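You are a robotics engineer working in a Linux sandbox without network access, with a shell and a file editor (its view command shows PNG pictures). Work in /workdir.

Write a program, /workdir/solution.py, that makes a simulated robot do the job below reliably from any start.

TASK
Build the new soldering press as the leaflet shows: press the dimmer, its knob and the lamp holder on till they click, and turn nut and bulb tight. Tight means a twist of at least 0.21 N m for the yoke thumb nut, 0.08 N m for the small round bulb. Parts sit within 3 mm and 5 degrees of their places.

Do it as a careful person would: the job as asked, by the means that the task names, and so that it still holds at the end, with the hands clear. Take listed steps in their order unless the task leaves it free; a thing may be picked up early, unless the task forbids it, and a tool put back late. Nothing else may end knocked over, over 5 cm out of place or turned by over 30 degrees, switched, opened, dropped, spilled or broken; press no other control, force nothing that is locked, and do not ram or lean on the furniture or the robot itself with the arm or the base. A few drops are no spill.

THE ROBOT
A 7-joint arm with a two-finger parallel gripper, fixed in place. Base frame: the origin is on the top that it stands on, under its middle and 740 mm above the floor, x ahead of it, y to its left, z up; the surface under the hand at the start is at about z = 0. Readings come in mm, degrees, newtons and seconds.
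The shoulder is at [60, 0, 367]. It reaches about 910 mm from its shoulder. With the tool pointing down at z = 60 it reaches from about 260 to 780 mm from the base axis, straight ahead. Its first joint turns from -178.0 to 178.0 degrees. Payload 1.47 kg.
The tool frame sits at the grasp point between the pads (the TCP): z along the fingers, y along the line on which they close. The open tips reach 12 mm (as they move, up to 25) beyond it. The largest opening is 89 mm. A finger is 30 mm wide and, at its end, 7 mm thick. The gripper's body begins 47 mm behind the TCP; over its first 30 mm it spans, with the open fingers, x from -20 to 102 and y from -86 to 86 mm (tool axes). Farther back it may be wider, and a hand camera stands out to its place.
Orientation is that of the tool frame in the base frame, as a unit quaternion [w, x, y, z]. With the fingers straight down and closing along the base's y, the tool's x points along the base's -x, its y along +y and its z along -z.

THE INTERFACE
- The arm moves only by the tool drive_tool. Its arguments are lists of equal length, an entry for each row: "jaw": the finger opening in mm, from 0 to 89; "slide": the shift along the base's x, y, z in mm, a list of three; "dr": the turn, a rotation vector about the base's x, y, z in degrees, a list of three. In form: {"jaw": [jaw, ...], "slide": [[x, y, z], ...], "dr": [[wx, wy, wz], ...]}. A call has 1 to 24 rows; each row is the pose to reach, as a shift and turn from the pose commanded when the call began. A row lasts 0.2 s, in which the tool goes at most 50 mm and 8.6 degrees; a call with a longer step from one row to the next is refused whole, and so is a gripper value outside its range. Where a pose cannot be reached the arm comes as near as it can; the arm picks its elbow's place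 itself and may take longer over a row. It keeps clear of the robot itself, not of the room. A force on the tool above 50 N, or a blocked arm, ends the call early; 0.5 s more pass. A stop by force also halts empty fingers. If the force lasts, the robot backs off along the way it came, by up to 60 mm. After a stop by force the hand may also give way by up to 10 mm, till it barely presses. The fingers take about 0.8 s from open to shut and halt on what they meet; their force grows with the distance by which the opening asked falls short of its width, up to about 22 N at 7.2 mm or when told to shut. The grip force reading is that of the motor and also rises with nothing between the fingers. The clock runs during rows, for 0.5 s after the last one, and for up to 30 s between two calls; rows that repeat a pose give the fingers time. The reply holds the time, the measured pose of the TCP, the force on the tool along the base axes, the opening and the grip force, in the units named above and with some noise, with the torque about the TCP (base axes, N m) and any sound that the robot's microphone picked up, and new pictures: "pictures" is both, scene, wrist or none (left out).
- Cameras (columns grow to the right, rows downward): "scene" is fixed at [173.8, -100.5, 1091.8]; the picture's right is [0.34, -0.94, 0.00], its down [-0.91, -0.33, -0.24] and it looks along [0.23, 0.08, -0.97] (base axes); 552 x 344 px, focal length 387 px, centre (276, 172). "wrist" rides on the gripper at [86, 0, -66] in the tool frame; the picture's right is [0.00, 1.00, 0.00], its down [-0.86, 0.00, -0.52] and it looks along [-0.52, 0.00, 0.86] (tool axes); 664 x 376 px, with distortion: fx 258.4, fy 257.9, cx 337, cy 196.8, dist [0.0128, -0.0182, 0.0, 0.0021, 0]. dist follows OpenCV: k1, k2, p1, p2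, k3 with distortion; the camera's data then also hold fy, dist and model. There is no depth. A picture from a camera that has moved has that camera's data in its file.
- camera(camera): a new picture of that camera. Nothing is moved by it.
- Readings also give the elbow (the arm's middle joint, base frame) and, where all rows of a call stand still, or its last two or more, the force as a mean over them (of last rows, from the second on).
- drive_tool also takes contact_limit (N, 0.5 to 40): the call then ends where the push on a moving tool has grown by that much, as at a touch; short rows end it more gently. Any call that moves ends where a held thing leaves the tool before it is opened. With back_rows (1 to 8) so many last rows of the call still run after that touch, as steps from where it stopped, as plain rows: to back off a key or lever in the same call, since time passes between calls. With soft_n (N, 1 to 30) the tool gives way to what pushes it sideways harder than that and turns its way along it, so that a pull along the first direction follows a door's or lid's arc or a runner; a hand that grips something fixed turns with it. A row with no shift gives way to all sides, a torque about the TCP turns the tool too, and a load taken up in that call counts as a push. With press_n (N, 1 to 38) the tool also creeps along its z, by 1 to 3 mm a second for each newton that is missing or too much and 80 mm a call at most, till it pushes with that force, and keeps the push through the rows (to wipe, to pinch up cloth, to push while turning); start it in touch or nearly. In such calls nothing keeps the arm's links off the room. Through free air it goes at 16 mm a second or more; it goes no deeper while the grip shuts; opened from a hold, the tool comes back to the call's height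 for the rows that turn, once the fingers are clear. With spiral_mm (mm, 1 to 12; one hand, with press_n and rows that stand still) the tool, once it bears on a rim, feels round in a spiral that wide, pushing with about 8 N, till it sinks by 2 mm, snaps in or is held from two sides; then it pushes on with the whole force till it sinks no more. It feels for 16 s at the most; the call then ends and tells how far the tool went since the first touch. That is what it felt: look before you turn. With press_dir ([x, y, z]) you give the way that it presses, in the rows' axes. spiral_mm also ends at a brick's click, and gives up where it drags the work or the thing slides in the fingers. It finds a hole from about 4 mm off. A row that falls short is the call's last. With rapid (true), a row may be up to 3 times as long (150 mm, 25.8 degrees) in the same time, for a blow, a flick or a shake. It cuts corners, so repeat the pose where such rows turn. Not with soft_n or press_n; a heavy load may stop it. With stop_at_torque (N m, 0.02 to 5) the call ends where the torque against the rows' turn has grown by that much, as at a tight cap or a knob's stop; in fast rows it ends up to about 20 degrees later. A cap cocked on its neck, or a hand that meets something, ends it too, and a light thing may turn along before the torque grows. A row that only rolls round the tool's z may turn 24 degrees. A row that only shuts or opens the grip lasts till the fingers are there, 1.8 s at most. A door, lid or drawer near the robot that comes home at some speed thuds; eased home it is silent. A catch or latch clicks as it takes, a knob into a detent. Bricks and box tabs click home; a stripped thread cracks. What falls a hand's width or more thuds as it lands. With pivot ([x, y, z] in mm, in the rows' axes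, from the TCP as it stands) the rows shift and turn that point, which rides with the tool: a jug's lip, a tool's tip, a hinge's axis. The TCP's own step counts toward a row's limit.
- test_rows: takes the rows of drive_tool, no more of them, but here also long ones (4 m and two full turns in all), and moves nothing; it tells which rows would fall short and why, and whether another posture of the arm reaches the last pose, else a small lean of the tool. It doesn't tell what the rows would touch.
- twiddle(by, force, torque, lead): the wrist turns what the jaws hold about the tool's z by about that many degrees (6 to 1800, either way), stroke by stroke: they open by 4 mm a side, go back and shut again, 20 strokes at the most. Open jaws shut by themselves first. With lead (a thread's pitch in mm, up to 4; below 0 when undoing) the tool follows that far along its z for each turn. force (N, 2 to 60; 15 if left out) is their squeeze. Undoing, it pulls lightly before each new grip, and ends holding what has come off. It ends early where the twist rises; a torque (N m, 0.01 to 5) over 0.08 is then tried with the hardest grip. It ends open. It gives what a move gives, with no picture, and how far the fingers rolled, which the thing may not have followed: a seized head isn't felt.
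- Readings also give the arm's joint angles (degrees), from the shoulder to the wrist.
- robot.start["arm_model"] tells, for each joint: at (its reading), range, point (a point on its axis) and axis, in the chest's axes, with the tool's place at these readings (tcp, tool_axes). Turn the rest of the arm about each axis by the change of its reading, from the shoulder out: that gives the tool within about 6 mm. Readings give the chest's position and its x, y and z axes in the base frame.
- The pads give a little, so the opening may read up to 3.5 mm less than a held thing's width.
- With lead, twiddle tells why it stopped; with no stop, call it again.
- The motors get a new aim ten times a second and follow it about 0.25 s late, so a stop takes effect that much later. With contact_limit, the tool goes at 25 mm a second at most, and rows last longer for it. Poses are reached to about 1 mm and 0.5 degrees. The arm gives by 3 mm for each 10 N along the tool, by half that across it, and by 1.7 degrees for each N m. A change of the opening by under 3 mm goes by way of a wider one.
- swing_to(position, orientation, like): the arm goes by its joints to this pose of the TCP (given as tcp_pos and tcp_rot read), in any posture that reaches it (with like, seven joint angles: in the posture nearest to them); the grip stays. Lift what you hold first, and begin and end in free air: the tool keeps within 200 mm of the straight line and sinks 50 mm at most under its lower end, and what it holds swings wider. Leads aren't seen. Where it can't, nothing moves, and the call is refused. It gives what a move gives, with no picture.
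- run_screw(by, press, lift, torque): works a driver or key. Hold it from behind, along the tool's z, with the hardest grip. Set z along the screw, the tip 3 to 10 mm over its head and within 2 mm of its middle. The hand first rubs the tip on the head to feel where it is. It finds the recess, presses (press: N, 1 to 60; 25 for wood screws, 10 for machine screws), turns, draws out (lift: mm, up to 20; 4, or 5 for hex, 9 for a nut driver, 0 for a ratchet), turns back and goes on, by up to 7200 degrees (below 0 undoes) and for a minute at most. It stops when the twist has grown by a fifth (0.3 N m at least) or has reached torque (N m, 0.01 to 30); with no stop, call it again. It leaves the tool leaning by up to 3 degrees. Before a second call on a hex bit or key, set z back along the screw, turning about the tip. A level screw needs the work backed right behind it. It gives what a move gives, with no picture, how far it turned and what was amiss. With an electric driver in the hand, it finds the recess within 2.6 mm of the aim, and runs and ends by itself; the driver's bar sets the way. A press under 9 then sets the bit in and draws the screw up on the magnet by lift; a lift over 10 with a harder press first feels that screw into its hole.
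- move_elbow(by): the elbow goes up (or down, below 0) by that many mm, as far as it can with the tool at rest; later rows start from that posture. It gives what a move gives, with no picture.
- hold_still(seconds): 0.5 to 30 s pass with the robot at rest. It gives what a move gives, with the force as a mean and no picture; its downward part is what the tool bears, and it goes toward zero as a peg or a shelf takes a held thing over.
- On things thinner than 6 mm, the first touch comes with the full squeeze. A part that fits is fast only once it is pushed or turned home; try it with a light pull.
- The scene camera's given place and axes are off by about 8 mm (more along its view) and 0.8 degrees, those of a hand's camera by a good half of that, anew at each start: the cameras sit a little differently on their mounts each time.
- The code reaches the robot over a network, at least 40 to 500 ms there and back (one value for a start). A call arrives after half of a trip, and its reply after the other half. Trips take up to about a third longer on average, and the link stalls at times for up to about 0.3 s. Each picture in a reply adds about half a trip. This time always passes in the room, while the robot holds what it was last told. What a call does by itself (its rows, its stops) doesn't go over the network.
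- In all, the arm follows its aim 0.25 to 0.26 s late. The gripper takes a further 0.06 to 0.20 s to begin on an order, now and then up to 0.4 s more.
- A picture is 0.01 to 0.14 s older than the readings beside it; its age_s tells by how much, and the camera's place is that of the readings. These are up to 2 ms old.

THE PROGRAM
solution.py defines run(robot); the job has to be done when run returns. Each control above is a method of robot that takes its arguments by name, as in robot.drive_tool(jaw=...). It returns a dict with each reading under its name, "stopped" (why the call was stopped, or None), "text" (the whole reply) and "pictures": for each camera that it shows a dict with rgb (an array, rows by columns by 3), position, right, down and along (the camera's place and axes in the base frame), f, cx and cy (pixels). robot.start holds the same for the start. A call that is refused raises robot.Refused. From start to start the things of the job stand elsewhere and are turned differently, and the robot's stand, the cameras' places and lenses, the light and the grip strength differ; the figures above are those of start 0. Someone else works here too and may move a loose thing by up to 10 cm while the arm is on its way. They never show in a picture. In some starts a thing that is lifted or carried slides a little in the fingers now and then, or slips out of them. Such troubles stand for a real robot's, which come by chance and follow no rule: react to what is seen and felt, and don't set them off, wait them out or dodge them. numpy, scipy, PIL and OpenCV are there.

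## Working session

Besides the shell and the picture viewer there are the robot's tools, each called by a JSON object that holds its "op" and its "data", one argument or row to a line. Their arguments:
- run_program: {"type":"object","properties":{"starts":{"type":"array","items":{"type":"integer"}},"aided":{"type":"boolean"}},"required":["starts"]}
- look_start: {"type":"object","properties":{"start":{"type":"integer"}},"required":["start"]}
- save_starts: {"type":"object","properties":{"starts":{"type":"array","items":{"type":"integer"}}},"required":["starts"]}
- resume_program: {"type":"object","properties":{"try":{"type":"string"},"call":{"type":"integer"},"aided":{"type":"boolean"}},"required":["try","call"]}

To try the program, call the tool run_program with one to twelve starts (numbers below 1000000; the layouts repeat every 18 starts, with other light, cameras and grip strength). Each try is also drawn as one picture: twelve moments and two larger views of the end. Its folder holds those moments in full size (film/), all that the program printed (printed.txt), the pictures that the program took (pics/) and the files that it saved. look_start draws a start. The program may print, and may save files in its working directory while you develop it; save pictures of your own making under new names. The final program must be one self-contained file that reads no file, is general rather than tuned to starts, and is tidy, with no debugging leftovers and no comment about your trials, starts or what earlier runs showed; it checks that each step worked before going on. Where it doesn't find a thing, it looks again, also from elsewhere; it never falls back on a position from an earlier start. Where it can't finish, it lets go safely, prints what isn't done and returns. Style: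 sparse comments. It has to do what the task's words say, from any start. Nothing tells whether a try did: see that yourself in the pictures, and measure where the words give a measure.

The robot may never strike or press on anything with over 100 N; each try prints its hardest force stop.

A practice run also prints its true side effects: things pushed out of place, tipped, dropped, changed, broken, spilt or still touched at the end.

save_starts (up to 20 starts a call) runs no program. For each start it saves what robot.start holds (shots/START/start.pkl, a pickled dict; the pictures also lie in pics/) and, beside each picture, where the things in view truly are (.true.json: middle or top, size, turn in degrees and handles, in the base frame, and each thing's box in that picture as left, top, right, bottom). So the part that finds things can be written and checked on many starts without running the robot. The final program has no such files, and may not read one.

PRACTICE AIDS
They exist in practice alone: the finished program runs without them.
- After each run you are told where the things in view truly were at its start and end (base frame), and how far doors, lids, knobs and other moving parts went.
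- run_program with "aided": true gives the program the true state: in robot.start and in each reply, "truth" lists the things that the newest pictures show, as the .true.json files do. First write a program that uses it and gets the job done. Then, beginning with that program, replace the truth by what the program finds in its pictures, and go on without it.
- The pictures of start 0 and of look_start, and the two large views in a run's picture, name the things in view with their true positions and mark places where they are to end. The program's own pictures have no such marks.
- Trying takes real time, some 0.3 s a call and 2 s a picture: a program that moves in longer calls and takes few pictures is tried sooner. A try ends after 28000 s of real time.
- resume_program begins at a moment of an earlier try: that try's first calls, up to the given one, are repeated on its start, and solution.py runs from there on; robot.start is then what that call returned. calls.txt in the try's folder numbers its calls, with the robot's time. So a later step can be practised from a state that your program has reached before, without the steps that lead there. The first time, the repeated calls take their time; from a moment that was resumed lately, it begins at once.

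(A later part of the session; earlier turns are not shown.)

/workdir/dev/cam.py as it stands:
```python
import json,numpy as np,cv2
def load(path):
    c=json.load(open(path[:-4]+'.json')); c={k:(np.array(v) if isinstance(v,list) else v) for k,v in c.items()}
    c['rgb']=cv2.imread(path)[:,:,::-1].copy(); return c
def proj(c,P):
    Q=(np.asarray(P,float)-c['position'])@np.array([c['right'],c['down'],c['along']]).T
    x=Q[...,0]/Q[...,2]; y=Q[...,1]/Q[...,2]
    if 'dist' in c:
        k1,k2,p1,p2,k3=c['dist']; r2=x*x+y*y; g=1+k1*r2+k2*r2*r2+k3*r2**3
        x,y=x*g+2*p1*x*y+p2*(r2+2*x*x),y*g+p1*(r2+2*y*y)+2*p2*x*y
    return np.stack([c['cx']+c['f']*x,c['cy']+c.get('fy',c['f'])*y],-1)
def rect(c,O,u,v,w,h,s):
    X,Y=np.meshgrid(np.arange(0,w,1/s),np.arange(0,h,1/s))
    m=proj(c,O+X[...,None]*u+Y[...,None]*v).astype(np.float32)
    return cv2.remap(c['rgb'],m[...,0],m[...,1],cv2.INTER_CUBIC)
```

```bash
cd /workdir && cat src/45_fitting.py src/47_search.py src/50_arm.py
```

```text
# ---------------------------------------------------------------- fitting shapes to pictures

def finger_blocks(opening):
    y, z = opening / 2, tip_reach(opening)
    one = [((-16.5, 16.5), (y - 0.6, y + 8), (z - 18, z + 1.2)), ((-17, 17), (y - 0.6, y + 15), (z - 45, z - 15)),
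           ((-20, 20), (y - 1, y + 26), (z - 60, z - 38)), ((-20, 20), (y - 6, y + 44), (z - 100, z - 54))]
    return [block(x, sorted(side * np.array(ys)), zs) for x, ys, zs in one for side in (-1, 1)]


def likeness(rgb, colour):
    """How well pixels match a colour, from 0 to 1, whatever the shade or the glare."""
    def hue(c):
        r, g, b = np.moveaxis(np.log(c + 25), -1, 0)
        return (r - g) / 0.085, (b - g) / 0.13, (r + g) / 0.6

    seen = hue(np.asarray(rgb, np.float32))
    misses = [sum((a - b) ** 2 for a, b in zip(seen, hue(np.hypot(colour, glare, dtype=np.float32))))
              for glare in (0, 45, 75)]
    return np.exp(-0.5 * np.min(misses, 0))


class Lens:
    """Corrections to a camera's given place and to its colours."""

    def __init__(self):
        self.mount, self.gain = np.eye(4), np.ones(3, np.float32)


class View:
    def __init__(self, picture, lens, tool=None, opening=89.0):
        self.rgb = picture['rgb']
        self.given = frame(picture['right'], picture['down'], picture['along'], picture['position'])
        self.lens = lens
        self.focus = np.array([picture['f'], picture.get('fy', picture['f'])])
        self.centre = np.array([picture['cx'], picture['cy']]) - 0.5
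        self.dist = picture.get('dist', np.zeros(5))
        self.size = np.array(self.rgb.shape[1::-1])
        self.tool = tool
        self.fingers = [] if tool is None else moved(tool, finger_blocks(opening))
        self.tone = cv2.GaussianBlur(np.sqrt(self.rgb.astype(np.float32) + 6) * 16, (0, 0), 0.6)

    @property
    def camera(self):
        return self.given @ self.lens.mount

    @property
    def eye(self):
        return self.camera[:3, 3]

    def project(self, points):
        p = apply(inv(self.camera), points)
        depth = np.maximum(p[..., 2], 1)
        x, y = np.clip(p[..., 0] / depth, -2, 2), np.clip(p[..., 1] / depth, -2, 2)
        k1, k2, p1, p2, k3 = self.dist
        r2 = x * x + y * y
        s = np.minimum(r2, 2.6)
        g = 1 + s * (k1 + s * (k2 + s * k3))
        bent = np.stack([x * g + 2 * p1 * x * y + p2 * (r2 + 2 * x * x),
                         y * g + 2 * p2 * x * y + p1 * (r2 + 2 * y * y)], -1)
        return self.centre + self.focus * bent

    def inside(self, pixels, margin=3):
        return ((pixels > margin) & (pixels < self.size - 1 - margin)).all(-1)

    def sample(self, image, pixels):
        return cv2.remap(image, pixels.astype(np.float32), None, cv2.INTER_LINEAR, borderMode=cv2.BORDER_REPLICATE)

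    def on_plane(self, pixels, height):
        flat = (np.asarray(pixels, float) - self.centre) / self.focus
        rays = np.concatenate([flat, np.ones(flat.shape[:-1] + (1,))], -1) @ self.camera[:3, :3].T
        return self.eye + rays * (height - self.eye[2]) / np.minimum(rays[..., 2:], -1e-3)

    def open_sight(self, screens):
        """1 where neither the fingers nor the screens are in the picture."""
        mask = np.ones(self.rgb.shape[:2], np.float32)
        for T, half, _ in self.fingers + list(screens):
            corners = apply(T, CORNERS * half)
            ahead = apply(inv(self.camera), corners)[:, 2] > 5
            if ahead.sum() > 2:
                cv2.fillConvexPoly(mask, cv2.convexHull(self.project(corners[ahead]).astype(np.int32)), 0)
        return mask

    def visible(self, shape, T, screens=()):
        points, across, shown = shape.contour(apply(inv(T), self.eye))
        points, across = apply(T, points), across @ T[:3, :3].T
        shown &= self.inside(self.project(points))
        own = moved(T, shape.blocks, -0.25)
        shown[shown] = ~hidden(points[shown], self.eye, own + self.fingers + list(screens))
        return points[shown], across[shown], shown

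    def colours(self, shape, T, screens=()):
        """The colours seen on the shape's upward faces, and those it is painted with."""
        points, normals = apply(T, shape.spots[:, :3]), shape.spots[:, 3:6] @ T[:3, :3].T
        shown = (normals[:, 2] > 0.5) & ((normals * unit(self.eye - points)).sum(1) > 0.35)
        shown &= self.inside(self.project(points))
        shown[shown] = ~hidden((points + normals)[shown], self.eye,
                               moved(T, shape.blocks) + self.fingers + list(screens))
        columns, rows = np.round(self.project(points[shown])).astype(int).T
        return self.rgb[rows, columns] * self.lens.gain, shape.spots[shown, 6:]

    def edges_near(self, points, across, reach):
        """Offsets (px) and strengths of the edges found across each point, and how the offset moves with it."""
        pixels = self.project(points)
        slope = np.stack([self.project(points + 0.1 * e) - pixels for e in np.eye(3)], 2) * 10
        along = unit(np.einsum('nij,nj->ni', slope, np.cross(across, unit(self.eye - points))))
        normal = along[:, ::-1] * (1, -1)
        offsets = np.arange(-reach - 1.5, reach + 1.6, 0.5)
        track = pixels[:, None] + offsets[:, None] * normal[:, None]
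        left, middle, right = (self.sample(self.tone, track + s * along[:, None]) for s in (-1.2, 0, 1.2))
        mean = (left + middle + right) / 3
        step = np.linalg.norm(mean[:, 2:] - mean[:, :-2], axis=2)
        sideways = np.linalg.norm(left - right, axis=2)[:, 1:-1] / 2.4
        a, b, c = step[:, :-2], step[:, 1:-1], step[:, 2:]
        peak = (b >= a) & (b > c)
        where = offsets[2:-2] + 0.25 * (a - c) / np.minimum(a - 2 * b + c, -1e-6) * peak
        clean = np.maximum(b - 2 * sideways[:, 1:-1], 0)
        strength = peak * clean ** 2 / (clean ** 2 + 25) * (0.5 + 0.5 * b / (step.max(1, keepdims=True) + 1e-6))
        return where, strength, np.einsum('ni,nij->nj', normal, slope)


def pulls(where, strength, offset, width):
    """Each point's distance to its likeliest edge, and the trust in it."""
    miss = where - offset[:, None]
    weight = strength * np.exp(-0.5 * (miss / width) ** 2)
    total = weight.sum(1)
    return (weight * miss).sum(1) / (total + 1e-9), weight.max(1) * np.minimum(total / (total + 0.02), 1)


class Fit:
    def __init__(self, pose, support, count, spread):
        self.pose, self.support, self.count, self.spread = pose, support, count, spread


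def fit(shape, start, views, slack, screens=(), axes=np.eye(4), pivot=None, widths=(4, 2, 1, 0.6)):
    """The pose near the start at which the shape's edges lie on the pictures' edges.

    slack holds the expected errors of the start: three shifts and three turns along the given axes.
    """
    pivot = apply(start, shape.creases[:, :3].mean(0)) if pivot is None else pivot
    basis = np.kron(np.eye(2), axes[:3, :3]) * np.multiply(slack, [1, 1, 1] + [np.pi / 180] * 3)
    x, T = np.zeros(6), start
    for width in widths:
        rows, found = [], []
        for view in views:
            points, across, _ = view.visible(shape, T, screens)
            if len(points) > 3:
                where, strength, slope = view.edges_near(points, across, np.ceil(2.2 * width))
                rows.append(np.hstack([slope, np.cross(points - pivot - basis[:3] @ x, slope)]) @ basis)
                found.append((where, strength))
        if not rows:
            return Fit(start, 0.0, 0, np.array(slack, float))
        J, dx = np.vstack(rows), np.zeros(6)
        where, strength = (np.vstack(column) for column in zip(*found))
        for _ in range(6):
            miss, trust = pulls(where, strength, J @ dx, width)
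            W = J.T * trust / (0.6 + 0.35 * width) ** 2
            H = W @ J + np.eye(6)
            dx = dx + np.linalg.solve(H, W @ miss - x - dx)
        x = x + dx
        twist = basis @ x
        T = shift(twist[:3]) @ about(pivot, turn(np.degrees(twist[3:]))) @ start
    trust = pulls(where, strength, J @ dx, 0.8)[1]
    return Fit(T, trust.mean(), len(trust), np.sqrt(np.diag(np.linalg.inv(H))) * slack)


def colour_match(shape, T, views, screens=()):
    seen, painted = (np.vstack(column) for column in zip(*(view.colours(shape, T, screens) for view in views)))
    shares = [(likeness(seen[mine], colour).mean(), np.sqrt(mine.sum())) for colour in np.unique(painted, axis=0)
              for mine in [(painted == colour).all(1)]]
    return np.average([a for a, _ in shares], weights=[b for _, b in shares]) if shares else 0.5


def calibrate(things, views, lens, widths):
    """Fits the camera's mount together with the places of things that stand on the bench."""
    poses = [T for _, T in things]
    slack = np.array([5, 5, 10, 0.015, 0.015, 0.015] + [30, 30, 0.5, 0.2] * len(things))
    x = np.zeros(len(slack))
    for width in widths:
        rows, found = [], []
        for view in views:
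            for k, ((shape, _), T) in enumerate(zip(things, poses)):
                others = sum((moved(P, s.blocks) for (s, _), P in zip(things, poses) if P is not T), [])
                points, across, _ = view.visible(shape, T, others)
                if len(points) > 3:
                    where, strength, slope = view.edges_near(points, across, np.ceil(2.2 * width))
                    R = view.camera[:3, :3]
                    J = np.zeros((len(points), len(slack)))
                    J[:, :6] = -np.hstack([slope @ R, np.cross(points - view.eye, slope) @ R])
                    J[:, 6 + 4 * k:10 + 4 * k] = np.column_stack([slope, np.cross(points - T[:3, 3], slope)[:, 2]])
                    rows.append(J * slack)
                    found.append((where, strength))
        J, dx = np.vstack(rows), np.zeros(len(slack))
        where, strength = (np.vstack(column) for column in zip(*found))
        for _ in range(6):
            miss, trust = pulls(where, strength, J @ dx, width)
            W = J.T * trust / (0.6 + 0.35 * width) ** 2
            dx = dx + np.linalg.solve(W @ J + np.eye(len(slack)), W @ miss - x - dx)
        x, step = x + dx, dx * slack
        lens.mount = lens.mount @ shift(step[:3]) @ turn(np.degrees(step[3:6]))
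        poses = [shift(s[:3]) @ T @ turn(Z, np.degrees(s[3])) for s, T in zip(step[6:].reshape(-1, 4), poses)]
    return poses, pulls(where, strength, J @ dx, 0.8)[1].mean()


# ---------------------------------------------------------------- searching the bench

def thinned(rows, count):
    return rows[np.linspace(0, len(rows) - 1, min(len(rows), count)).astype(int)]


class Chart:
    """The edges and colours that several views show, laid flat at any height over a stretch of the bench."""
    MARGIN = 70

    def __init__(self, views, T, half, cell=2.0, screens=(), rise=4.0):
        self.views, self.T, self.step = views, T, np.array([cell, cell, rise])
        xs, ys = (np.arange(-h, h + 0.1, cell) for h in half)
        self.grid = np.stack(np.broadcast_arrays(xs, ys[:, None], 0.0), -1)
        self.images = [np.dstack([cv2.GaussianBlur(view.tone, (0, 0), 0.4 * cell * view.focus[0] / view.eye[2]),
                                  view.open_sight(screens)]) for view in views]
        self.maps = {}

    def lay(self, level):
        points = apply(self.T, self.grid + level * self.step * Z).astype(np.float32)
        sums, total = np.zeros(points.shape[:2] + (5,), np.float32), 1e-4
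        for view, image in zip(self.views, self.images):
            flat = cv2.remap(image, view.project(points).astype(np.float32), None, cv2.INTER_LINEAR)
            sight = view.eye.astype(np.float32) - points
            weight = cv2.erode(flat[..., 3], None) * (sight[..., 2] ** 2 / (sight * sight).sum(2)) ** 2
            gx, gy = (cv2.Sobel(flat[..., :3], -1, i, 1 - i, scale=1 / 8) for i in (1, 0))
            a, b = (gx * gx - gy * gy).sum(2), 2 * (gx * gy).sum(2)
            size = np.hypot(a, b) + 40
            rgb = np.maximum((flat[..., :3] / 16) ** 2 - 6, 0) * view.lens.gain
            sums += np.dstack([a / size, b / size, rgb]) * weight[..., None]
            total = total + weight
        self.maps[level, 'rgb'] = sums[..., 2:] / total[..., None]
        for k in (0, 1):
            self.maps[level, k] = np.pad(sums[..., k] / (total + 0.15), self.MARGIN)

    def map(self, level, key):
        """Edges by twice their bearing (key 0 and 1), or the likeness to a colour."""
        if (level, 'rgb') not in self.maps:
            self.lay(level)
        if (level, key) not in self.maps:
            self.maps[level, key] = np.pad(likeness(self.maps[level, 'rgb'], key), self.MARGIN)
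        return self.maps[level, key]

    def search(self, shape, rest, yaws, count=4, apart=12.0):
        """The poses in which the shape, seen from above, fits best."""
        h, w = self.grid.shape[:2]
        best, which = np.full((h, w), -1, np.float32), np.zeros((h, w))
        eye = apply(inv(rest), 1e5 * Z)
        points, across, shown = shape.contour(eye)
        shown[shown] = ~hidden(points[shown], eye, moved(np.eye(4), shape.blocks, -0.25))
        edges = thinned(np.hstack([points, across])[shown], 120)
        spots = shape.spots[shape.spots[:, 3:6] @ rest[2, :3] > 0.5]
        spots = thinned(spots[~hidden(spots[:, :3] + spots[:, 3:6], eye, shape.blocks)], 24)
        for yaw in yaws:
            T = turn(Z, yaw) @ rest
            normals = edges[:, 3:] @ T[:3, :3].T
            twice = 2 * np.arctan2(normals[:, 1], normals[:, 0])
            keys = [0] * len(edges) + [1] * len(edges) + [tuple(colour) for colour in spots[:, 6:]]
            shares = np.concatenate([np.cos(twice) / len(edges), np.sin(twice) / len(edges),
                                     np.full(len(spots), 0.5 / max(len(spots), 1))])
            cells = np.round(apply(T, np.vstack([edges[:, :3], edges[:, :3], spots[:, :3]])) / self.step).astype(int)
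            score = np.zeros((h, w), np.float32)
            for (i, j, level), key, share in zip(cells + (self.MARGIN, self.MARGIN, 0), keys, shares):
                cv2.scaleAdd(self.map(level, key)[j:j + h, i:i + w], share, score, score)
            which[score > best] = yaw
            np.maximum(best, score, best)
        found = []
        for _ in range(count):
            j, i = np.unravel_index(best.argmax(), best.shape)
            found.append((best[j, i], self.T @ shift(self.grid[j, i]) @ turn(Z, which[j, i]) @ rest))
            cv2.circle(best, (int(i), int(j)), int(apart / self.step[0]), -1, -1)
        return found
# ---------------------------------------------------------------- moving

class Trouble(Exception):
    pass


def tool_pose(reading):
    w, x, y, z = reading['tcp_rot']
    T = shift(reading['tcp_pos'])
    T[:3, :3] = Rotation.from_quat([x, y, z, w]).as_matrix()
    return T


def room_for(T, q, blocks, hand):
    return np.minimum(clearance(placed(T, hand), blocks), clearance(arm_balls(q), blocks))


def spaced(path, step, angle=8.0):
    """Rows along a dense path, none longer than the given step."""
    rows, last = [], path[0]
    for T, after in zip(path[1:], path[2:] + [None]):
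        if after is None or np.any(np.array(gap(last, after)) > (step, angle)):
            rows += line(last, T, step, angle)
            last = T
    return rows


class Arm:
    def __init__(self, robot):
        self.robot = robot
        self.reading = robot.start
        self.jaw = 89.0
        self.resume()

    @property
    def tool(self):
        return tool_pose(self.reading)

    @property
    def joints(self):
        return np.array(self.reading['joint angles'])

    @property
    def opening(self):
        return self.reading['opening']

    @property
    def force(self):
        return np.array(self.reading.get('mean force') or self.reading['ft_force'])

    def resume(self):
        """Takes the measured pose for the commanded one; later readings refine that."""
        self.aim, self.readings = self.tool, 1

    def call(self, name, **arguments):
        try:
            self.reading = getattr(self.robot, name)(**arguments)
        except self.robot.Refused as refusal:
            raise Trouble(f'{name} was refused: {refusal}')
        return self.reading

    def rows(self, poses, jaw=None, **options):
        """Runs through the poses; tells whether the last one was reached without a stop."""
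        self.jaw = self.jaw if jaw is None else float(np.clip(jaw, 0, 89))
        poses = list(poses)
        while poses:
            some, poses = poses[:24], poses[24:]
            self.call('drive_tool', jaw=[self.jaw] * len(some),
                      slide=[(T[:3, 3] - self.aim[:3, 3]).tolist() for T in some],
                      dr=[rotvec(T @ inv(self.aim)).tolist() for T in some], **options)
            self.aim = some[-1]
            if self.reading['stopped'] or 'press_n' in options:
                self.resume()
                return not self.reading['stopped']
        if np.linalg.norm(self.force) < 4 and gap(self.aim, self.tool)[0] < 8:
            self.readings = min(self.readings + 1, 4)
            self.aim = blend(self.aim, self.tool, 1 / self.readings)
        return True

    def straight(self, goal, step=30.0, **options):
        return self.rows(line(self.aim, goal, step, 8), **options)

    def raise_by(self, height, **options):
        return self.straight(shift(height * Z) @ self.aim, **options)

    def set_jaw(self, jaw):
        self.rows([self.aim], jaw)

    def swing(self, T, q):
        x, y, z, w = Rotation.from_matrix(T[:3, :3]).as_quat()
        self.call('swing_to', position=T[:3, 3].tolist(), orientation=[w, x, y, z], like=q.tolist())
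        self.resume()
        return not self.reading['stopped']

    def route(self, goal, q_goal, blocks, hand):
        """Up, across by the joints and down again, as low as is clear of the blocks."""
        start, q_start = self.aim, self.joints
        ends = np.minimum(room_for([start, goal], [q_start, q_goal], blocks, hand), 14) - 2.5
        lowest = min(start[2, 3], goal[2, 3])

        def legs(T, q, height):
            rise = max(0, height - T[2, 3])
            inward = unit((SHOULDER - T[:3, 3]) * [1, 1, 0])
            for back in [Z] + [-T[:3, 2], unit(2 * Z + inward), unit(2 * Z - inward), unit(Z + inward)] * int(rise > 0):
                leg = [T] + line(T, shift(back * rise / max(back[2], 0.5)) @ T, 12)
                q_leg, room = solve(leg, q)
                if room.min() > min(room[0], 0) - 1.5:
                    yield leg, q_leg, room_for(leg, q_leg, blocks, hand)

        def wanted(path):
            run = np.cumsum([0] + [np.dot(gap(a, b), (1, 2)) for a, b in zip(path, path[1:])])
            return [np.minimum(end + 0.08 * np.maximum(way - 80, 0), 18) for end, way in zip(ends, (run, run[-1] - run))]

        for height in lowest + np.array([0, 40, 80, 120, 160, 200, 250, 300, 360, 430]):
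            ups = [leg for leg in legs(start, q_start, height) if leg[2].min() > min(ends[0], 4)]
            downs = [leg for leg in legs(goal, q_goal, height) if leg[2].min() > min(ends[1], 4)]
            for (up, q_up, room_up), (down, q_down, room_down) in product(ups[:2], downs[:2]):
                n = int(np.abs(q_down[-1] - q_up[-1]).max() / 1.5 + gap(up[-1], down[-1])[0] / 25) + 2
                q_mid = np.linspace(q_up[-1], q_down[-1], n)
                across = [up[-1]] + list(chain(q_mid[1:-1])[2]) + [down[-1]]
                room = np.concatenate([room_up, room_for(across, q_mid, blocks, hand), room_down[::-1]])
                if np.all(room >= np.minimum(*wanted(up + across + down[::-1]))):
                    return up, across, q_mid, down[::-1]
        raise Trouble('no clear way')

    def travel(self, goal, q_goal, blocks, hand):
        for _ in range(3):
            up, across, q_mid, down = self.route(goal, q_goal, blocks, hand)
            if np.abs(q_mid[-1] - q_mid[0]).max() < 22:
                done = self.rows(spaced(up, 35) + spaced(across, 40) + spaced(down, 35))
            else:
                done = gap(up[0], up[-1])[0] < 1 or self.rows(spaced(up, 35))
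                for k in swings(across):
                    done = done and self.swing(across[k], q_mid[k])
                done = done and self.rows(spaced([self.aim] + down, 35))
            if not done:
                raise Trouble(f'stopped on the way: {self.reading["stopped"]}')
            distance, angle = gap(self.tool, goal)
            if distance < 5 and angle < 2:
                return
            self.resume()
        raise Trouble('the arm falls short')


def swings(path):
    """Where to halt along a path by the joints, so that each piece is nearly straight and does not sag."""
    p = np.array(path)[:, :3, 3]
    bulge = np.linalg.norm(p - np.linspace(p[0], p[-1], len(p)), axis=1).max()
    if len(p) < 5 or (bulge < 120 and p[:, 2].min() > min(p[0, 2], p[-1, 2]) - 30):
        return [len(p) - 1]
    half = len(p) // 2
    return swings(path[:half + 1]) + [half + k for k in swings(path[half:])]
```

```bash
cd /workdir && cat src/55_watch.py dev/lib.py dev/wrap.py dev/build.py dev/t8.py
```

```text
# ---------------------------------------------------------------- looking

TABLE = block((-2000, 2000), (-2000, 2000), (-100, 0))
UNSEEN = block((-2000, 2000), (-2000, 2000), (0, 280))


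def yellow_spots(view, count=3):
    xs, ys = np.arange(0, 900, 4.0), np.arange(-700, 700, 4.0)
    grid = np.stack(np.broadcast_arrays(xs, ys[:, None], PLATE), -1)
    pixels = view.project(grid)
    r, g, b = np.moveaxis(view.sample(view.rgb, pixels).astype(np.float32) + 4, 2, 0)
    yellow = cv2.blur(np.clip(np.log(g * g / (r * b)), 0, 0.8) * (r > g) * (g > 50) * view.inside(pixels), (35, 35))
    for _ in range(count):
        j, i = np.unravel_index(yellow.argmax(), yellow.shape)
        yield grid[j, i] * (1, 1, 0)
        cv2.circle(yellow, (int(i), int(j)), 40, 0, -1)


def neighbours(base):
    """Keep-out zones round the work place: the wall, the other kits and their leaflets."""
    zones = [block((-1200, 1200), (460, 600), (0, 1500)), block((-1200, -350), (-110, 240), (0, 50)),
             block((490, 900), (-45, 115), (0, 60))]
    for x in ((-900, -370), (385, 900)):
        zones += moved(shift(0, 248, 0) @ turn(X, 61.6), [block(x, (0, 310), (-90, 0))])
    return moved(base, zones)


class Watcher(Arm):
    """Knows where things are."""

    def __init__(self, robot):
        super().__init__(robot)
        self.lens = Lens()
        self.parts = kit()
        self.base, self.stand = Thing('base', base_shape()), Thing('stand', stand_shape())
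        self.rack, self.leaflet = Thing('rack', rack_shape()), Thing('leaflet', leaflet_shape())
        self.things = {thing.name: thing for thing in
                       [self.base, self.stand, self.rack, self.leaflet] + list(self.parts.values())}
        self.zones = [UNSEEN]
        self.held = self.grasp = None

    def screens(self, *without):
        return ROBOT + [b for thing in self.things.values() if thing not in without for b in thing.blocks]

    def obstacles(self, *without):
        return [TABLE] + self.zones + self.screens(self.held, *without)

    def hand(self):
        spheres = hand_balls(self.opening)
        if self.held:
            spheres = np.vstack([spheres, placed(inv(self.grasp), self.held.shape.balls)[0]])
        return spheres

    def go(self, T, q=None):
        self.travel(T, solve(T)[0][0] if q is None else q, self.obstacles(), self.hand())

    def snap(self):
        if self.held:
            self.held.put(self.tool @ inv(self.grasp))
        return View(self.robot.camera(camera='wrist')['pictures']['wrist'], self.lens, self.tool, self.opening)

    def look(self, point, distance, lean=0.0, earlier=(), subject=None, size=15.0):
        """A picture of the point, if any place allows it, from another side than the earlier pictures."""
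        sights = [-Z] + [np.sin(np.radians(a)) * compass(b) - np.cos(np.radians(a)) * Z
                         for a in (12, 24, 36, 48, 60) for b in range(0, 360, 30)]
        marks = point + size * np.array([(0, 0, 0.3), (1, 0, 0), (-1, 0, 0), (0, 1, 0), (0, -1, 0)])
        screens, tools, costs = self.screens(subject, self.held), [], []
        for sight, far in product(sights, (1, 1.2, 1.5)):
            cost = (abs(angle_between(sight, -Z) - lean) / 15 + 4 * (far - 1)
                    + 6 * hidden(marks, point - sight * distance * far, screens).mean()
                    + sum(max(0, 50 - angle_between(sight, point - view.eye)) / 10 for view in earlier))
            for roll in (0, 35, -35, 70, -70):
                tools.append(camera_pose(point, sight, distance * far, roll))
                costs.append(cost + abs(roll) / 70)
        order = [i for i in np.argsort(costs) if tools[i][2, 2] < -0.25]
        for some in np.array_split(order, 4):
            T = np.array(tools)[some]
            q, room = solve(T)
            fine = (room > 5) & (room_for(T, q, self.obstacles(), self.hand()) > 14)
            effort = np.array(costs)[some] + np.abs(q - self.joints).max(1) / 60
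            for i in [i for i in np.argsort(effort) if fine[i]][:3]:
                try:
                    self.go(T[i], q[i])
                except Trouble:
                    if self.reading['stopped']:
                        raise
                    continue
                return [self.snap()]
        return []

    def find_base(self):
        self.raise_by(max(0, 420 - self.aim[2, 3]))
        for spot in yellow_spots(View(self.robot.start['pictures']['scene'], Lens())):
            views = []
            for lean in (0, 20):
                views += self.look(spot, 450, lean, views)
                if views:
                    chart = Chart(views, shift(spot), (200, 200), 2.5)
                    score, T = chart.search(self.base.shape, np.eye(4), range(0, 360, 3))[0]
                    if score > 0.5:
                        self.base.pose = T
                        return views
        raise Trouble('the base is not to be seen')

    def overview(self, lean=0):
        spots = ((-230, -150), (-230, 130), (30, 150), (290, 250), (290, -60), (30, -190))
        return sum((self.look(apply(self.base.pose, (x, y, 0)), 440, lean, subject=self.base) for x, y in spots), [])

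    def calibrate(self, views, widths):
        known = [thing for thing in (self.base, self.stand, self.rack) if thing.local is not None]
        poses, _ = calibrate([(thing.shape, thing.pose) for thing in known], views, self.lens, widths)
        for thing, T in zip(known, poses):
            thing.pose = shift(0, 0, -T[2, 3]) @ T
        seen = np.vstack([view.colours(self.base.shape, self.base.pose)[0] for view in views])
        self.lens.gain = (self.lens.gain * YELLOW / np.median(seen, 0)).astype(np.float32)

    def find_furniture(self, thing, views, middle, half, yaws, rise=4.0, shape=None):
        shape = shape or thing.shape
        chart = Chart(views, self.base.pose @ shift(*middle, 0), half, 3.0 if rise < 5 else 5.0, ROBOT, rise)
        fits = [fit(shape, T, views, (8, 8, 0.01, 0.01, 0.01, 3), self.screens(thing, *self.parts.values()))
                for _, T in chart.search(shape, np.eye(4), yaws, 3, 25)]
        best = max(fits, key=lambda f: f.support)
        if best.support > 0.33:
            thing.pose = best.pose
        return best.support > 0.33

    def find_stand(self, views):
        loaded = stand_shape()
        for name, place in STAND_PLACES.items():
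            if 'rod' not in name and self.parts[name].parent in (None, self.stand):
                loaded.add(self.parts[name].shape, shift(place))
        return self.find_furniture(self.stand, views, (-230, 50), (250, 290), range(-45, 46, 3), shape=loaded)

    def survey(self):
        views = self.find_base()
        for lean in (0, 18):
            views += self.overview(lean)
            self.calibrate(views, (8, 6, 4, 3, 2, 1))
            self.find_furniture(self.rack, views, (250, 60), (250, 300), range(0, 360, 3))
            if (self.find_furniture(self.leaflet, views, (0, 330), (400, 330), np.arange(-21, 22, 1.5), 268 / 12)
                    and self.find_stand(views)):
                break
        else:
            raise Trouble('the stand or the leaflet is not to be seen')
        for name, place in STAND_PLACES.items():
            self.parts[name].put(self.stand.pose @ shift(place), self.stand)
        self.calibrate(views, (2, 1))
        self.find_parts([part for part in self.parts.values() if part.local is None], views)
        self.zones = neighbours(self.base.pose)
        close = []
        for lean in (35, 35, 10):
            close += self.look(apply(self.base.pose, (0, -20, 35)), 200, lean, close, self.base)
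        self.calibrate(views + close, (3, 2, 1, 0.7, 0.7))
        return views + close

    def judge(self, part, T, views, slack=(4, 4, 1.5, 3, 3, 8)):
        """The part fitted from this start, with a score for how well edges and colours agree."""
        screens = self.screens(part)
        found = fit(part.shape, T, views, slack, screens, widths=(3, 1.5, 0.8, 0.6))
        depth = -clearance(placed(found.pose, part.shape.balls), screens)[0]
        sunk = part.name in RACK_PLACES and T[2, 3] > 5 or part.parent is not None
        found.score = (found.support * min(1, found.count / 50) + 0.5 * colour_match(part.shape, found.pose, views, screens)
                       - 0.05 * np.clip(depth - 3, 0, 6) * (not sunk))
        return found

    def find_parts(self, parts, views, middle=None, half=(400, 400), rests=3):
        """Searches the views for the parts; those that are not there are forgotten."""
        frame = self.base.pose.copy()
        frame[:3, 3] = apply(frame, (50, 40, 0)) if middle is None else middle * (1, 1, 0)
        tall = ROBOT + self.leaflet.blocks + self.base.blocks[-2:]
        chart = Chart(views, frame, half, 2.0 if max(half) > 200 else 1.4, tall)
        starts = {}
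        for part in parts:
            step = np.degrees(6 / np.linalg.norm(np.diff(part.shape.bounds, axis=0)[0] / 2))
            usual = part.rests[:rests if part.name in RACK_PLACES or rests > 3 else 1]
            found = [hit for rest in usual for hit in chart.search(part.shape, rest, part.yaws(rest, step), 3)]
            starts[part] = [T for _, T in sorted(found, key=lambda hit: -hit[0])[:6]]
            if part.name in RACK_PLACES and self.rack.local is not None:
                starts[part].append(self.rack.pose @ shift(RACK_PLACES[part.name]))
            if part.local is not None:
                starts[part].append(part.pose)
            part.put(None)
        for _ in range(2):
            for part in parts:
                best = max((self.judge(part, T, views) for T in starts[part]), key=lambda f: f.score)
                part.put(best.pose if best.score > 0.62 else None)
                note(part.name, 'score %.2f support %.2f' % (best.score, best.support), apply(inv(self.base.pose), apply(best.pose, part.shape.middle)), best.pose[2, 2])
            if len(parts) == 1:
                break
import sys,glob,pickle,time,json,os
for _f in sorted(glob.glob('/workdir/src/*.py')): exec(compile(open(_f).read(),_f,'exec'))
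np.set_printoptions(precision=2,suppress=True,linewidth=170)
def rundir(run): return '/workdir/runs/%03d_start%d'%run
def load_log(run):
    log=pickle.load(open(rundir(run)+'/log.pkl','rb'))
    for n,kw,r in log:
        if isinstance(r,dict):
            for p in (r.get('pictures') or {}).values(): p['rgb']=cv2.imdecode(p['rgb'],-1)
    return log
def log_views(log,mount):
    out=[]; last=None
    for i,(n,kw,r) in enumerate(log):
        if not isinstance(r,dict): continue
        if 'tcp_pos' in r: last=r
        if 'wrist' in (r.get('pictures') or {}):
            v=View(r['pictures']['wrist'],mount,tool_pose(last),last['opening']); v.call=i; out.append(v)
    return out
def gam(im,g=.7): return (255*(im/255.)**g).astype(np.uint8)
def draw(view,items,size=400,screens=(),span=None,text=None,centre=None):
    P=[view.visible(s,T,screens)[0] for s,T in items]; U=view.project(np.vstack(P))
    if not len(U) and centre is None: return np.zeros((size,size,3),np.uint8)
    c=(U.max(0)+U.min(0))/2 if centre is None else view.project(centre); k=size/(span or ((U.max(0)-U.min(0)).max()+16))
    M=np.array([[k,0,size/2-k*c[0]],[0,k,size/2-k*c[1]]])
    im=cv2.warpAffine(gam(view.rgb),M,(size,size),flags=cv2.INTER_CUBIC)
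    for u in U@M[:,:2].T+M[:,2]: cv2.circle(im,tuple(int(a*8) for a in u),7,(0,255,255),-1,cv2.LINE_AA,3)
    if text: cv2.putText(im,text,(3,14),0,.45,(255,255,0),1)
    return im
def overlay(view,items,text=None,k=1):
    im=cv2.resize(gam(view.rgb),None,fx=k,fy=k,interpolation=cv2.INTER_CUBIC)
    for s,T in items:
        for u in view.project(view.visible(s,T)[0]): cv2.circle(im,tuple(int(((a+.5)*k-.5)*8) for a in u),5,(0,255,255),-1,cv2.LINE_AA,3)
    if text: cv2.putText(im,text,(5,20),0,.7,(255,255,0),2)
    return im
def sheet(ims,name='v/a.png',n=4):
    ims=list(ims)
    while len(ims)%n: ims.append(ims[0]*0)
    cv2.imwrite('/workdir/'+name,np.vstack([np.hstack(ims[k:k+n]) for k in range(0,len(ims),n)])[:,:,::-1])
SURVEYS=[(8,s) for s in range(11)]+[(9,12),(9,14),(9,17)]
def survey(run):
    log=load_log(run); B,mount=pickle.load(open(rundir(run)+'/cal.pkl','rb'))
    lens=Lens(); lens.mount=mount; V=log_views(log,lens)[1:]; truth={}; lens.gain=(YELLOW/np.median(np.vstack([v.colours(base_shape(),B)[0] for v in V]),0)).astype(np.float32)
    for n,kw,r in log:
        if isinstance(r,dict):
            for t in r.get('truth') or []:
                truth.setdefault((t['name'],round(t['centre'][0]/8),round(t['centre'][1]/8)),t)
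    return V,B,list(truth.values())
def mosaic(V,T,xr,yr,z=0,cell=2,grid=100,screens=()):
    g=np.stack(np.broadcast_arrays(np.arange(*xr,cell),np.arange(yr[1],yr[0],-cell)[:,None],float(z)),-1); P=apply(T,g)
    acc=0;W=1e-9
    for v in V:
        u=v.project(P).astype(np.float32); w=cv2.remap(v.open_sight(screens),u,None,1)*np.maximum(unit(v.eye-P)[...,2],0)**30
        acc=acc+v.sample(v.rgb,u)*w[...,None]; W=W+w
    im=gam(acc/W[...,None])
    for x in range(-1000,1001,grid):
        i=int((x-xr[0])/cell); j=int((yr[1]-x)/cell)
        cv2.line(im,(i,0),(i,8),(0,0,255)); cv2.putText(im,str(x),(i-10,20),0,.35,(0,0,255)); cv2.line(im,(0,j),(8,j),(0,0,255)); cv2.putText(im,str(x),(10,j+4),0,.35,(0,0,255))
        for y in range(-1000,1001,grid): cv2.circle(im,(i,int((yr[1]-y)/cell)),1,(0,0,255),-1)
    return im
NAMES={'pegged anvil':'anvil','plug nest':'nest','dimmer unit':'dimmer','heat knob':'knob','yoke thumb nut':'nut','pine carriage':'carriage','top yoke':'yoke','heat guard':'guard','plug-in lamp holder':'holder','small round bulb':'bulb','guide rod':'rod','nylon spacer':'spacer','return spring':'spring','press iron':'iron'}
def truth_pose(t):
    n=NAMES[t['name']]
    return shift(t['centre'])@turn(Z,t['yaw'])@shift(0,{'carriage':28,'yoke':-23.5}.get(n,0),-t['size'][2]/2)
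exec('def fitdims'+open('/workdir/dev/measure.py').read().split('def fitdims')[1])
def side(v,T,w,z0,z1,k=4,step=10):
    P,axis=T[:3,3],T[:3,2]
    d=unit(P+axis*(z0+z1)/2-v.eye); u=unit(np.cross(d,axis))
    g=np.stack(np.meshgrid(np.arange(-w,w,1/k),np.arange(z1,z0,-1/k)),-1); Q=P+g[...,:1]*u+g[...,1:]*axis
    im=gam(v.sample(v.rgb,v.project(Q)),.6)
    for z in range(int(np.ceil(z0/step))*step,int(z1),step):
        y=int((z1-z)*k); cv2.line(im,(0,y),(8,y),(0,255,255),1); cv2.putText(im,str(z),(10,y+4),0,.35,(0,255,255),1)
    for x in range(-20,21,5): cv2.line(im,(int((x+w)*k),0),(int((x+w)*k),12 if x%10==0 else 6),(0,255,255),1)
    return im


# ---- dev logging
import pickle as _pickle, time as _time, traceback as _tb
np.set_printoptions(precision=1, suppress=True, linewidth=170)
class _Logger:
    def __init__(s, robot):
        s._r = robot; s.Refused = robot.Refused; s.start = robot.start; s.log = [('start', {}, s._slim(robot.start))]
    def _slim(s, r):
        r = dict(r)
        if r.get('pictures'):
            r['pictures'] = {k: dict(p, rgb=cv2.imencode('.png', p['rgb'])[1]) for k, p in r['pictures'].items()}
        return r
    def __getattr__(s, name):
        def f(**kw):
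            try: r = getattr(s._r, name)(**kw)
            except s.Refused as e:
                s.log.append((name, kw, str(e))); raise
            s.log.append((name, kw, s._slim(r))); return r
        return f
_run = run
def run(robot):
    L = _Logger(robot); t = _time.time(); c = _time.process_time()
    try: _run(L)
    except Exception: print(_tb.format_exc())
    finally:
        _pickle.dump(L.log, open('log.pkl', 'wb')); print('wall %.0f cpu %.0f calls %d' % (_time.time() - t, _time.process_time() - c, len(L.log)))
import sys,glob
files=sorted(glob.glob('/workdir/src/*.py'))
extra=[f'/workdir/dev/{a}.py' for a in sys.argv[1:] if a!='final']
if 'final' not in sys.argv: extra.append('/workdir/dev/wrap.py')
text='\n\n\n'.join(open(f).read().strip('\n') for f in files+extra)+'\n'
open('/workdir/solution.py','w').write(text); compile(text,'solution.py','exec'); print(len(text.splitlines()),'lines')
exec(open('dev/lib.py').read())
np.set_printoptions(precision=0)
def note(*a): pass
class R: start=dict(tcp_rot=[0,0,1,0],tcp_pos=[400,0,300])
for run in [SURVEYS[int(a)] for a in sys.argv[1:]]:
    V,B,T=survey(run); t0=time.time(); truth={NAMES[t['name']]:t for t in T}
    w=Watcher(R); w.lens=V[0].lens; w.base.pose=B; views=V[:7]
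    ok=[w.find_furniture(w.rack, views, (250, 60), (250, 300), range(0, 360, 3)),w.find_furniture(w.leaflet, views, (0, 330), (400, 330), np.arange(-21, 22, 1.5), 268 / 12),w.find_stand(views)]
    for name, place in STAND_PLACES.items(): w.parts[name].put(w.stand.pose @ shift(place), w.stand)
    w.calibrate(views,(2,1)); t1=time.time()
    w.find_parts([p for p in w.parts.values() if p.local is None],views); out=[]
    for n,p in w.parts.items():
        if n in STAND_PLACES and n!='iron': continue
        if p.local is None: out.append(n+' LOST'); continue
        f=w.judge(p,p.pose,views); e=np.linalg.norm(p.middle-truth[n]['centre']) if n in truth else -1
        out.append('%s%s %.2f'%(n[:3],' e=%.0f'%e if e>2.6 else '',f.score))
    print(run[1],all(ok),'%.0f+%.0fs'%(t1-t0,time.time()-t1),(inv(B)@w.rack.pose)[:2,3],round(heading(inv(B)@w.rack.pose)),'|'.join(out))
```

View /workdir/start0/pics/000_scene.png

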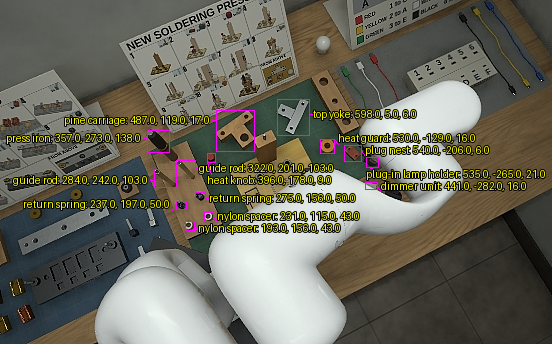

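```bash
cd /workdir && ls v runs | head -80; cat dev/leaf.py; cat dev/survey0.py; cat runs/009_start12/printed.txt | head -60; ls runs/009_start12
```

```text
runs:
002_start0
003_start0
004_start0
005_start12
006_start12
007_start12
008_start0
008_start1
008_start10
008_start11
008_start2
008_start3
008_start4
008_start5
008_start6
008_start7
008_start8
008_start9
009_start11
009_start12
009_start13
009_start14
009_start15
009_start16
009_start17

v:
a.png
b.png
c.png
leaf0.png
leaf1.png
leaf2.png
sc0.png
sc1.png
sc2.png
import sys,glob; sys.path.insert(0,'dev')
from cam import *
u=np.array([.7071,-.7071,0]); b=np.array([.7071,.7071,0]); O=np.array([643.,232,0])-96*b
up=b*np.sin(np.radians(35))+np.array([0,0,np.cos(np.radians(35))])
fs=sorted(glob.glob('runs/003_start0/pics/*wrist.png'))[1:]
rows=[]
for k,(h,xs) in enumerate(((255,(0,1,2,3)),(160,(7,6,5,4)),(65,(8,9,10,11)))):
    ims=[]
    for j,i in enumerate(xs):
        c=load(fs[i]); x=-153+102*j
        ims.append(rect(c,O+up*(h+55)+u*(x-57),u,-up,114,114,6))
    W=np.vstack([np.hstack(ims[:2]),np.hstack(ims[2:])])
    cv2.imwrite(f'v/leaf{k}.png',W[:,:,::-1])
FIXED = [block((-2000, 2000), (-2000, 2000), (-100, 0)), block((-140, 140), (-132, 220), (66, 102)), post(125, (0, 70)),
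         post(75, (100, 430), 60, 0), post(45, (100, 1400), -90, 170)]


def yellow_spot(view):
    xs, ys = np.arange(150, 900, 4.0), np.arange(-600, 600, 4.0)
    grid = np.stack(np.broadcast_arrays(xs, ys[:, None], 20.0), -1)
    pixels = view.project(grid)
    r, g, b = np.moveaxis(view.sample(view.rgb, pixels).astype(np.float32) + 4, 2, 0)
    yellow = np.clip(np.log(g * g / (r * b)), 0, 0.8) * (r > g) * (g > 50) * view.inside(pixels)
    return grid.reshape(-1, 3)[cv2.blur(yellow, (35, 35)).argmax()]


def run(robot):
    a = Arm(robot); mount = np.eye(4); hand = hand_balls(89)
    def look(target, distances, leans, blocks, bearings=range(0, 360, 30), rolls=(0, 25, -25, 50, -50)):
        Ts, cost = [], []
        for i, d in enumerate(distances):
            for j, lean in enumerate(leans):
                for b in (bearings if lean else [0]):
                    for k, roll in enumerate(rolls):
                        Ts.append(camera_pose(target, apply(turn(np.cross(compass(b), Z), lean), -Z), d, roll)); cost.append(i + j + .2 * k)
        Ts = np.array(Ts); q, room = solve(Ts); ok = (room > 5) & (room_for(Ts, q, blocks, hand) > 15) & (Ts[:, 2, 2] < -.4)
        for i in sorted(np.flatnonzero(ok), key=lambda i: cost[i])[:3]:
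            try: a.travel(Ts[i], q[i], blocks, hand)
            except Trouble as e: print(e); continue
            return View(robot.camera(camera='wrist')['pictures']['wrist'], a.pose, a.opening, mount)
        print('no view of', target)
    spot = yellow_spot(View(robot.start['pictures']['scene']))
    a.straight(shift(0, 0, max(0, 400 - a.aim[2, 3])) @ a.aim)
    a.take_posture(solve(a.aim)[0][0])
    high = FIXED + [block((-2000, 2000), (-2000, 2000), (0, 280))]
    v = look(spot, (440, 480), (0, 12, 24), high)
    base = base_shape()
    r = Chart([v], shift(spot * (1, 1, 0)), (190, 190), 2.5).search(base, [np.eye(4)], lambda r: range(0, 360, 3), 2, 25)
    B = r[0][1]; print('spot', spot, [(round(float(s), 2), T[:2, 3], round(heading(T))) for s, T in r])
    V = [v]
    for x, y in ((-230, -150), (-230, 130), (30, 150), (290, 130), (290, -170), (30, -190)):
        v = look(apply(B, (x, y, 0)), (440, 470, 510), (0, 10, 20, 30), high)
        V += [v] * (v is not None)
    near = FIXED + moved(B, base.blocks + [block((-900, 900), (230, 500), (0, 280)), block((-900, 900), (-900, 900), (0, 100)), block((-340, -90), (-60, 300), (0, 245))])
    for lean, b, roll in ((30, 50, 50), (30, 130, -50), (10, 90, 0)):
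        v = look(apply(B, (0, -10, 30)), (240, 280, 320), (lean, lean - 10), near, [heading(B) + b + k for k in (0, 20, -20)], (roll, roll * .6, 0))
        V += [v] * (v is not None)
    (B,), sup = calibrate([(base, B)], V, mount, (8, 6, 4, 3, 2, 1, .7))
    print('base', B[:3, 3], round(heading(B), 1), 'support', round(sup, 2), 'mount', mount[:3, 3], rotvec(mount), 't', a.reading['t'])
    _pickle.dump((B, mount), open('cal.pkl', 'wb'))
spot [466. -64.  20.] [(0.52, array([471., -84.]), -45), (0.2, array([ 483.5, -136.5]), 135)]
no view of [463.9 -91.1  30. ]
base [470.8 -87.9   0.3] -45.0 support 0.67 mount [ 4.1  0.8 -1.3] [-0.1 -0.2 -0.2] t 63.6
wall 50 cpu 2 calls 36
cal.pkl
calls.txt
film
film.png
log.pkl
pics
printed.txt
solution.py
```

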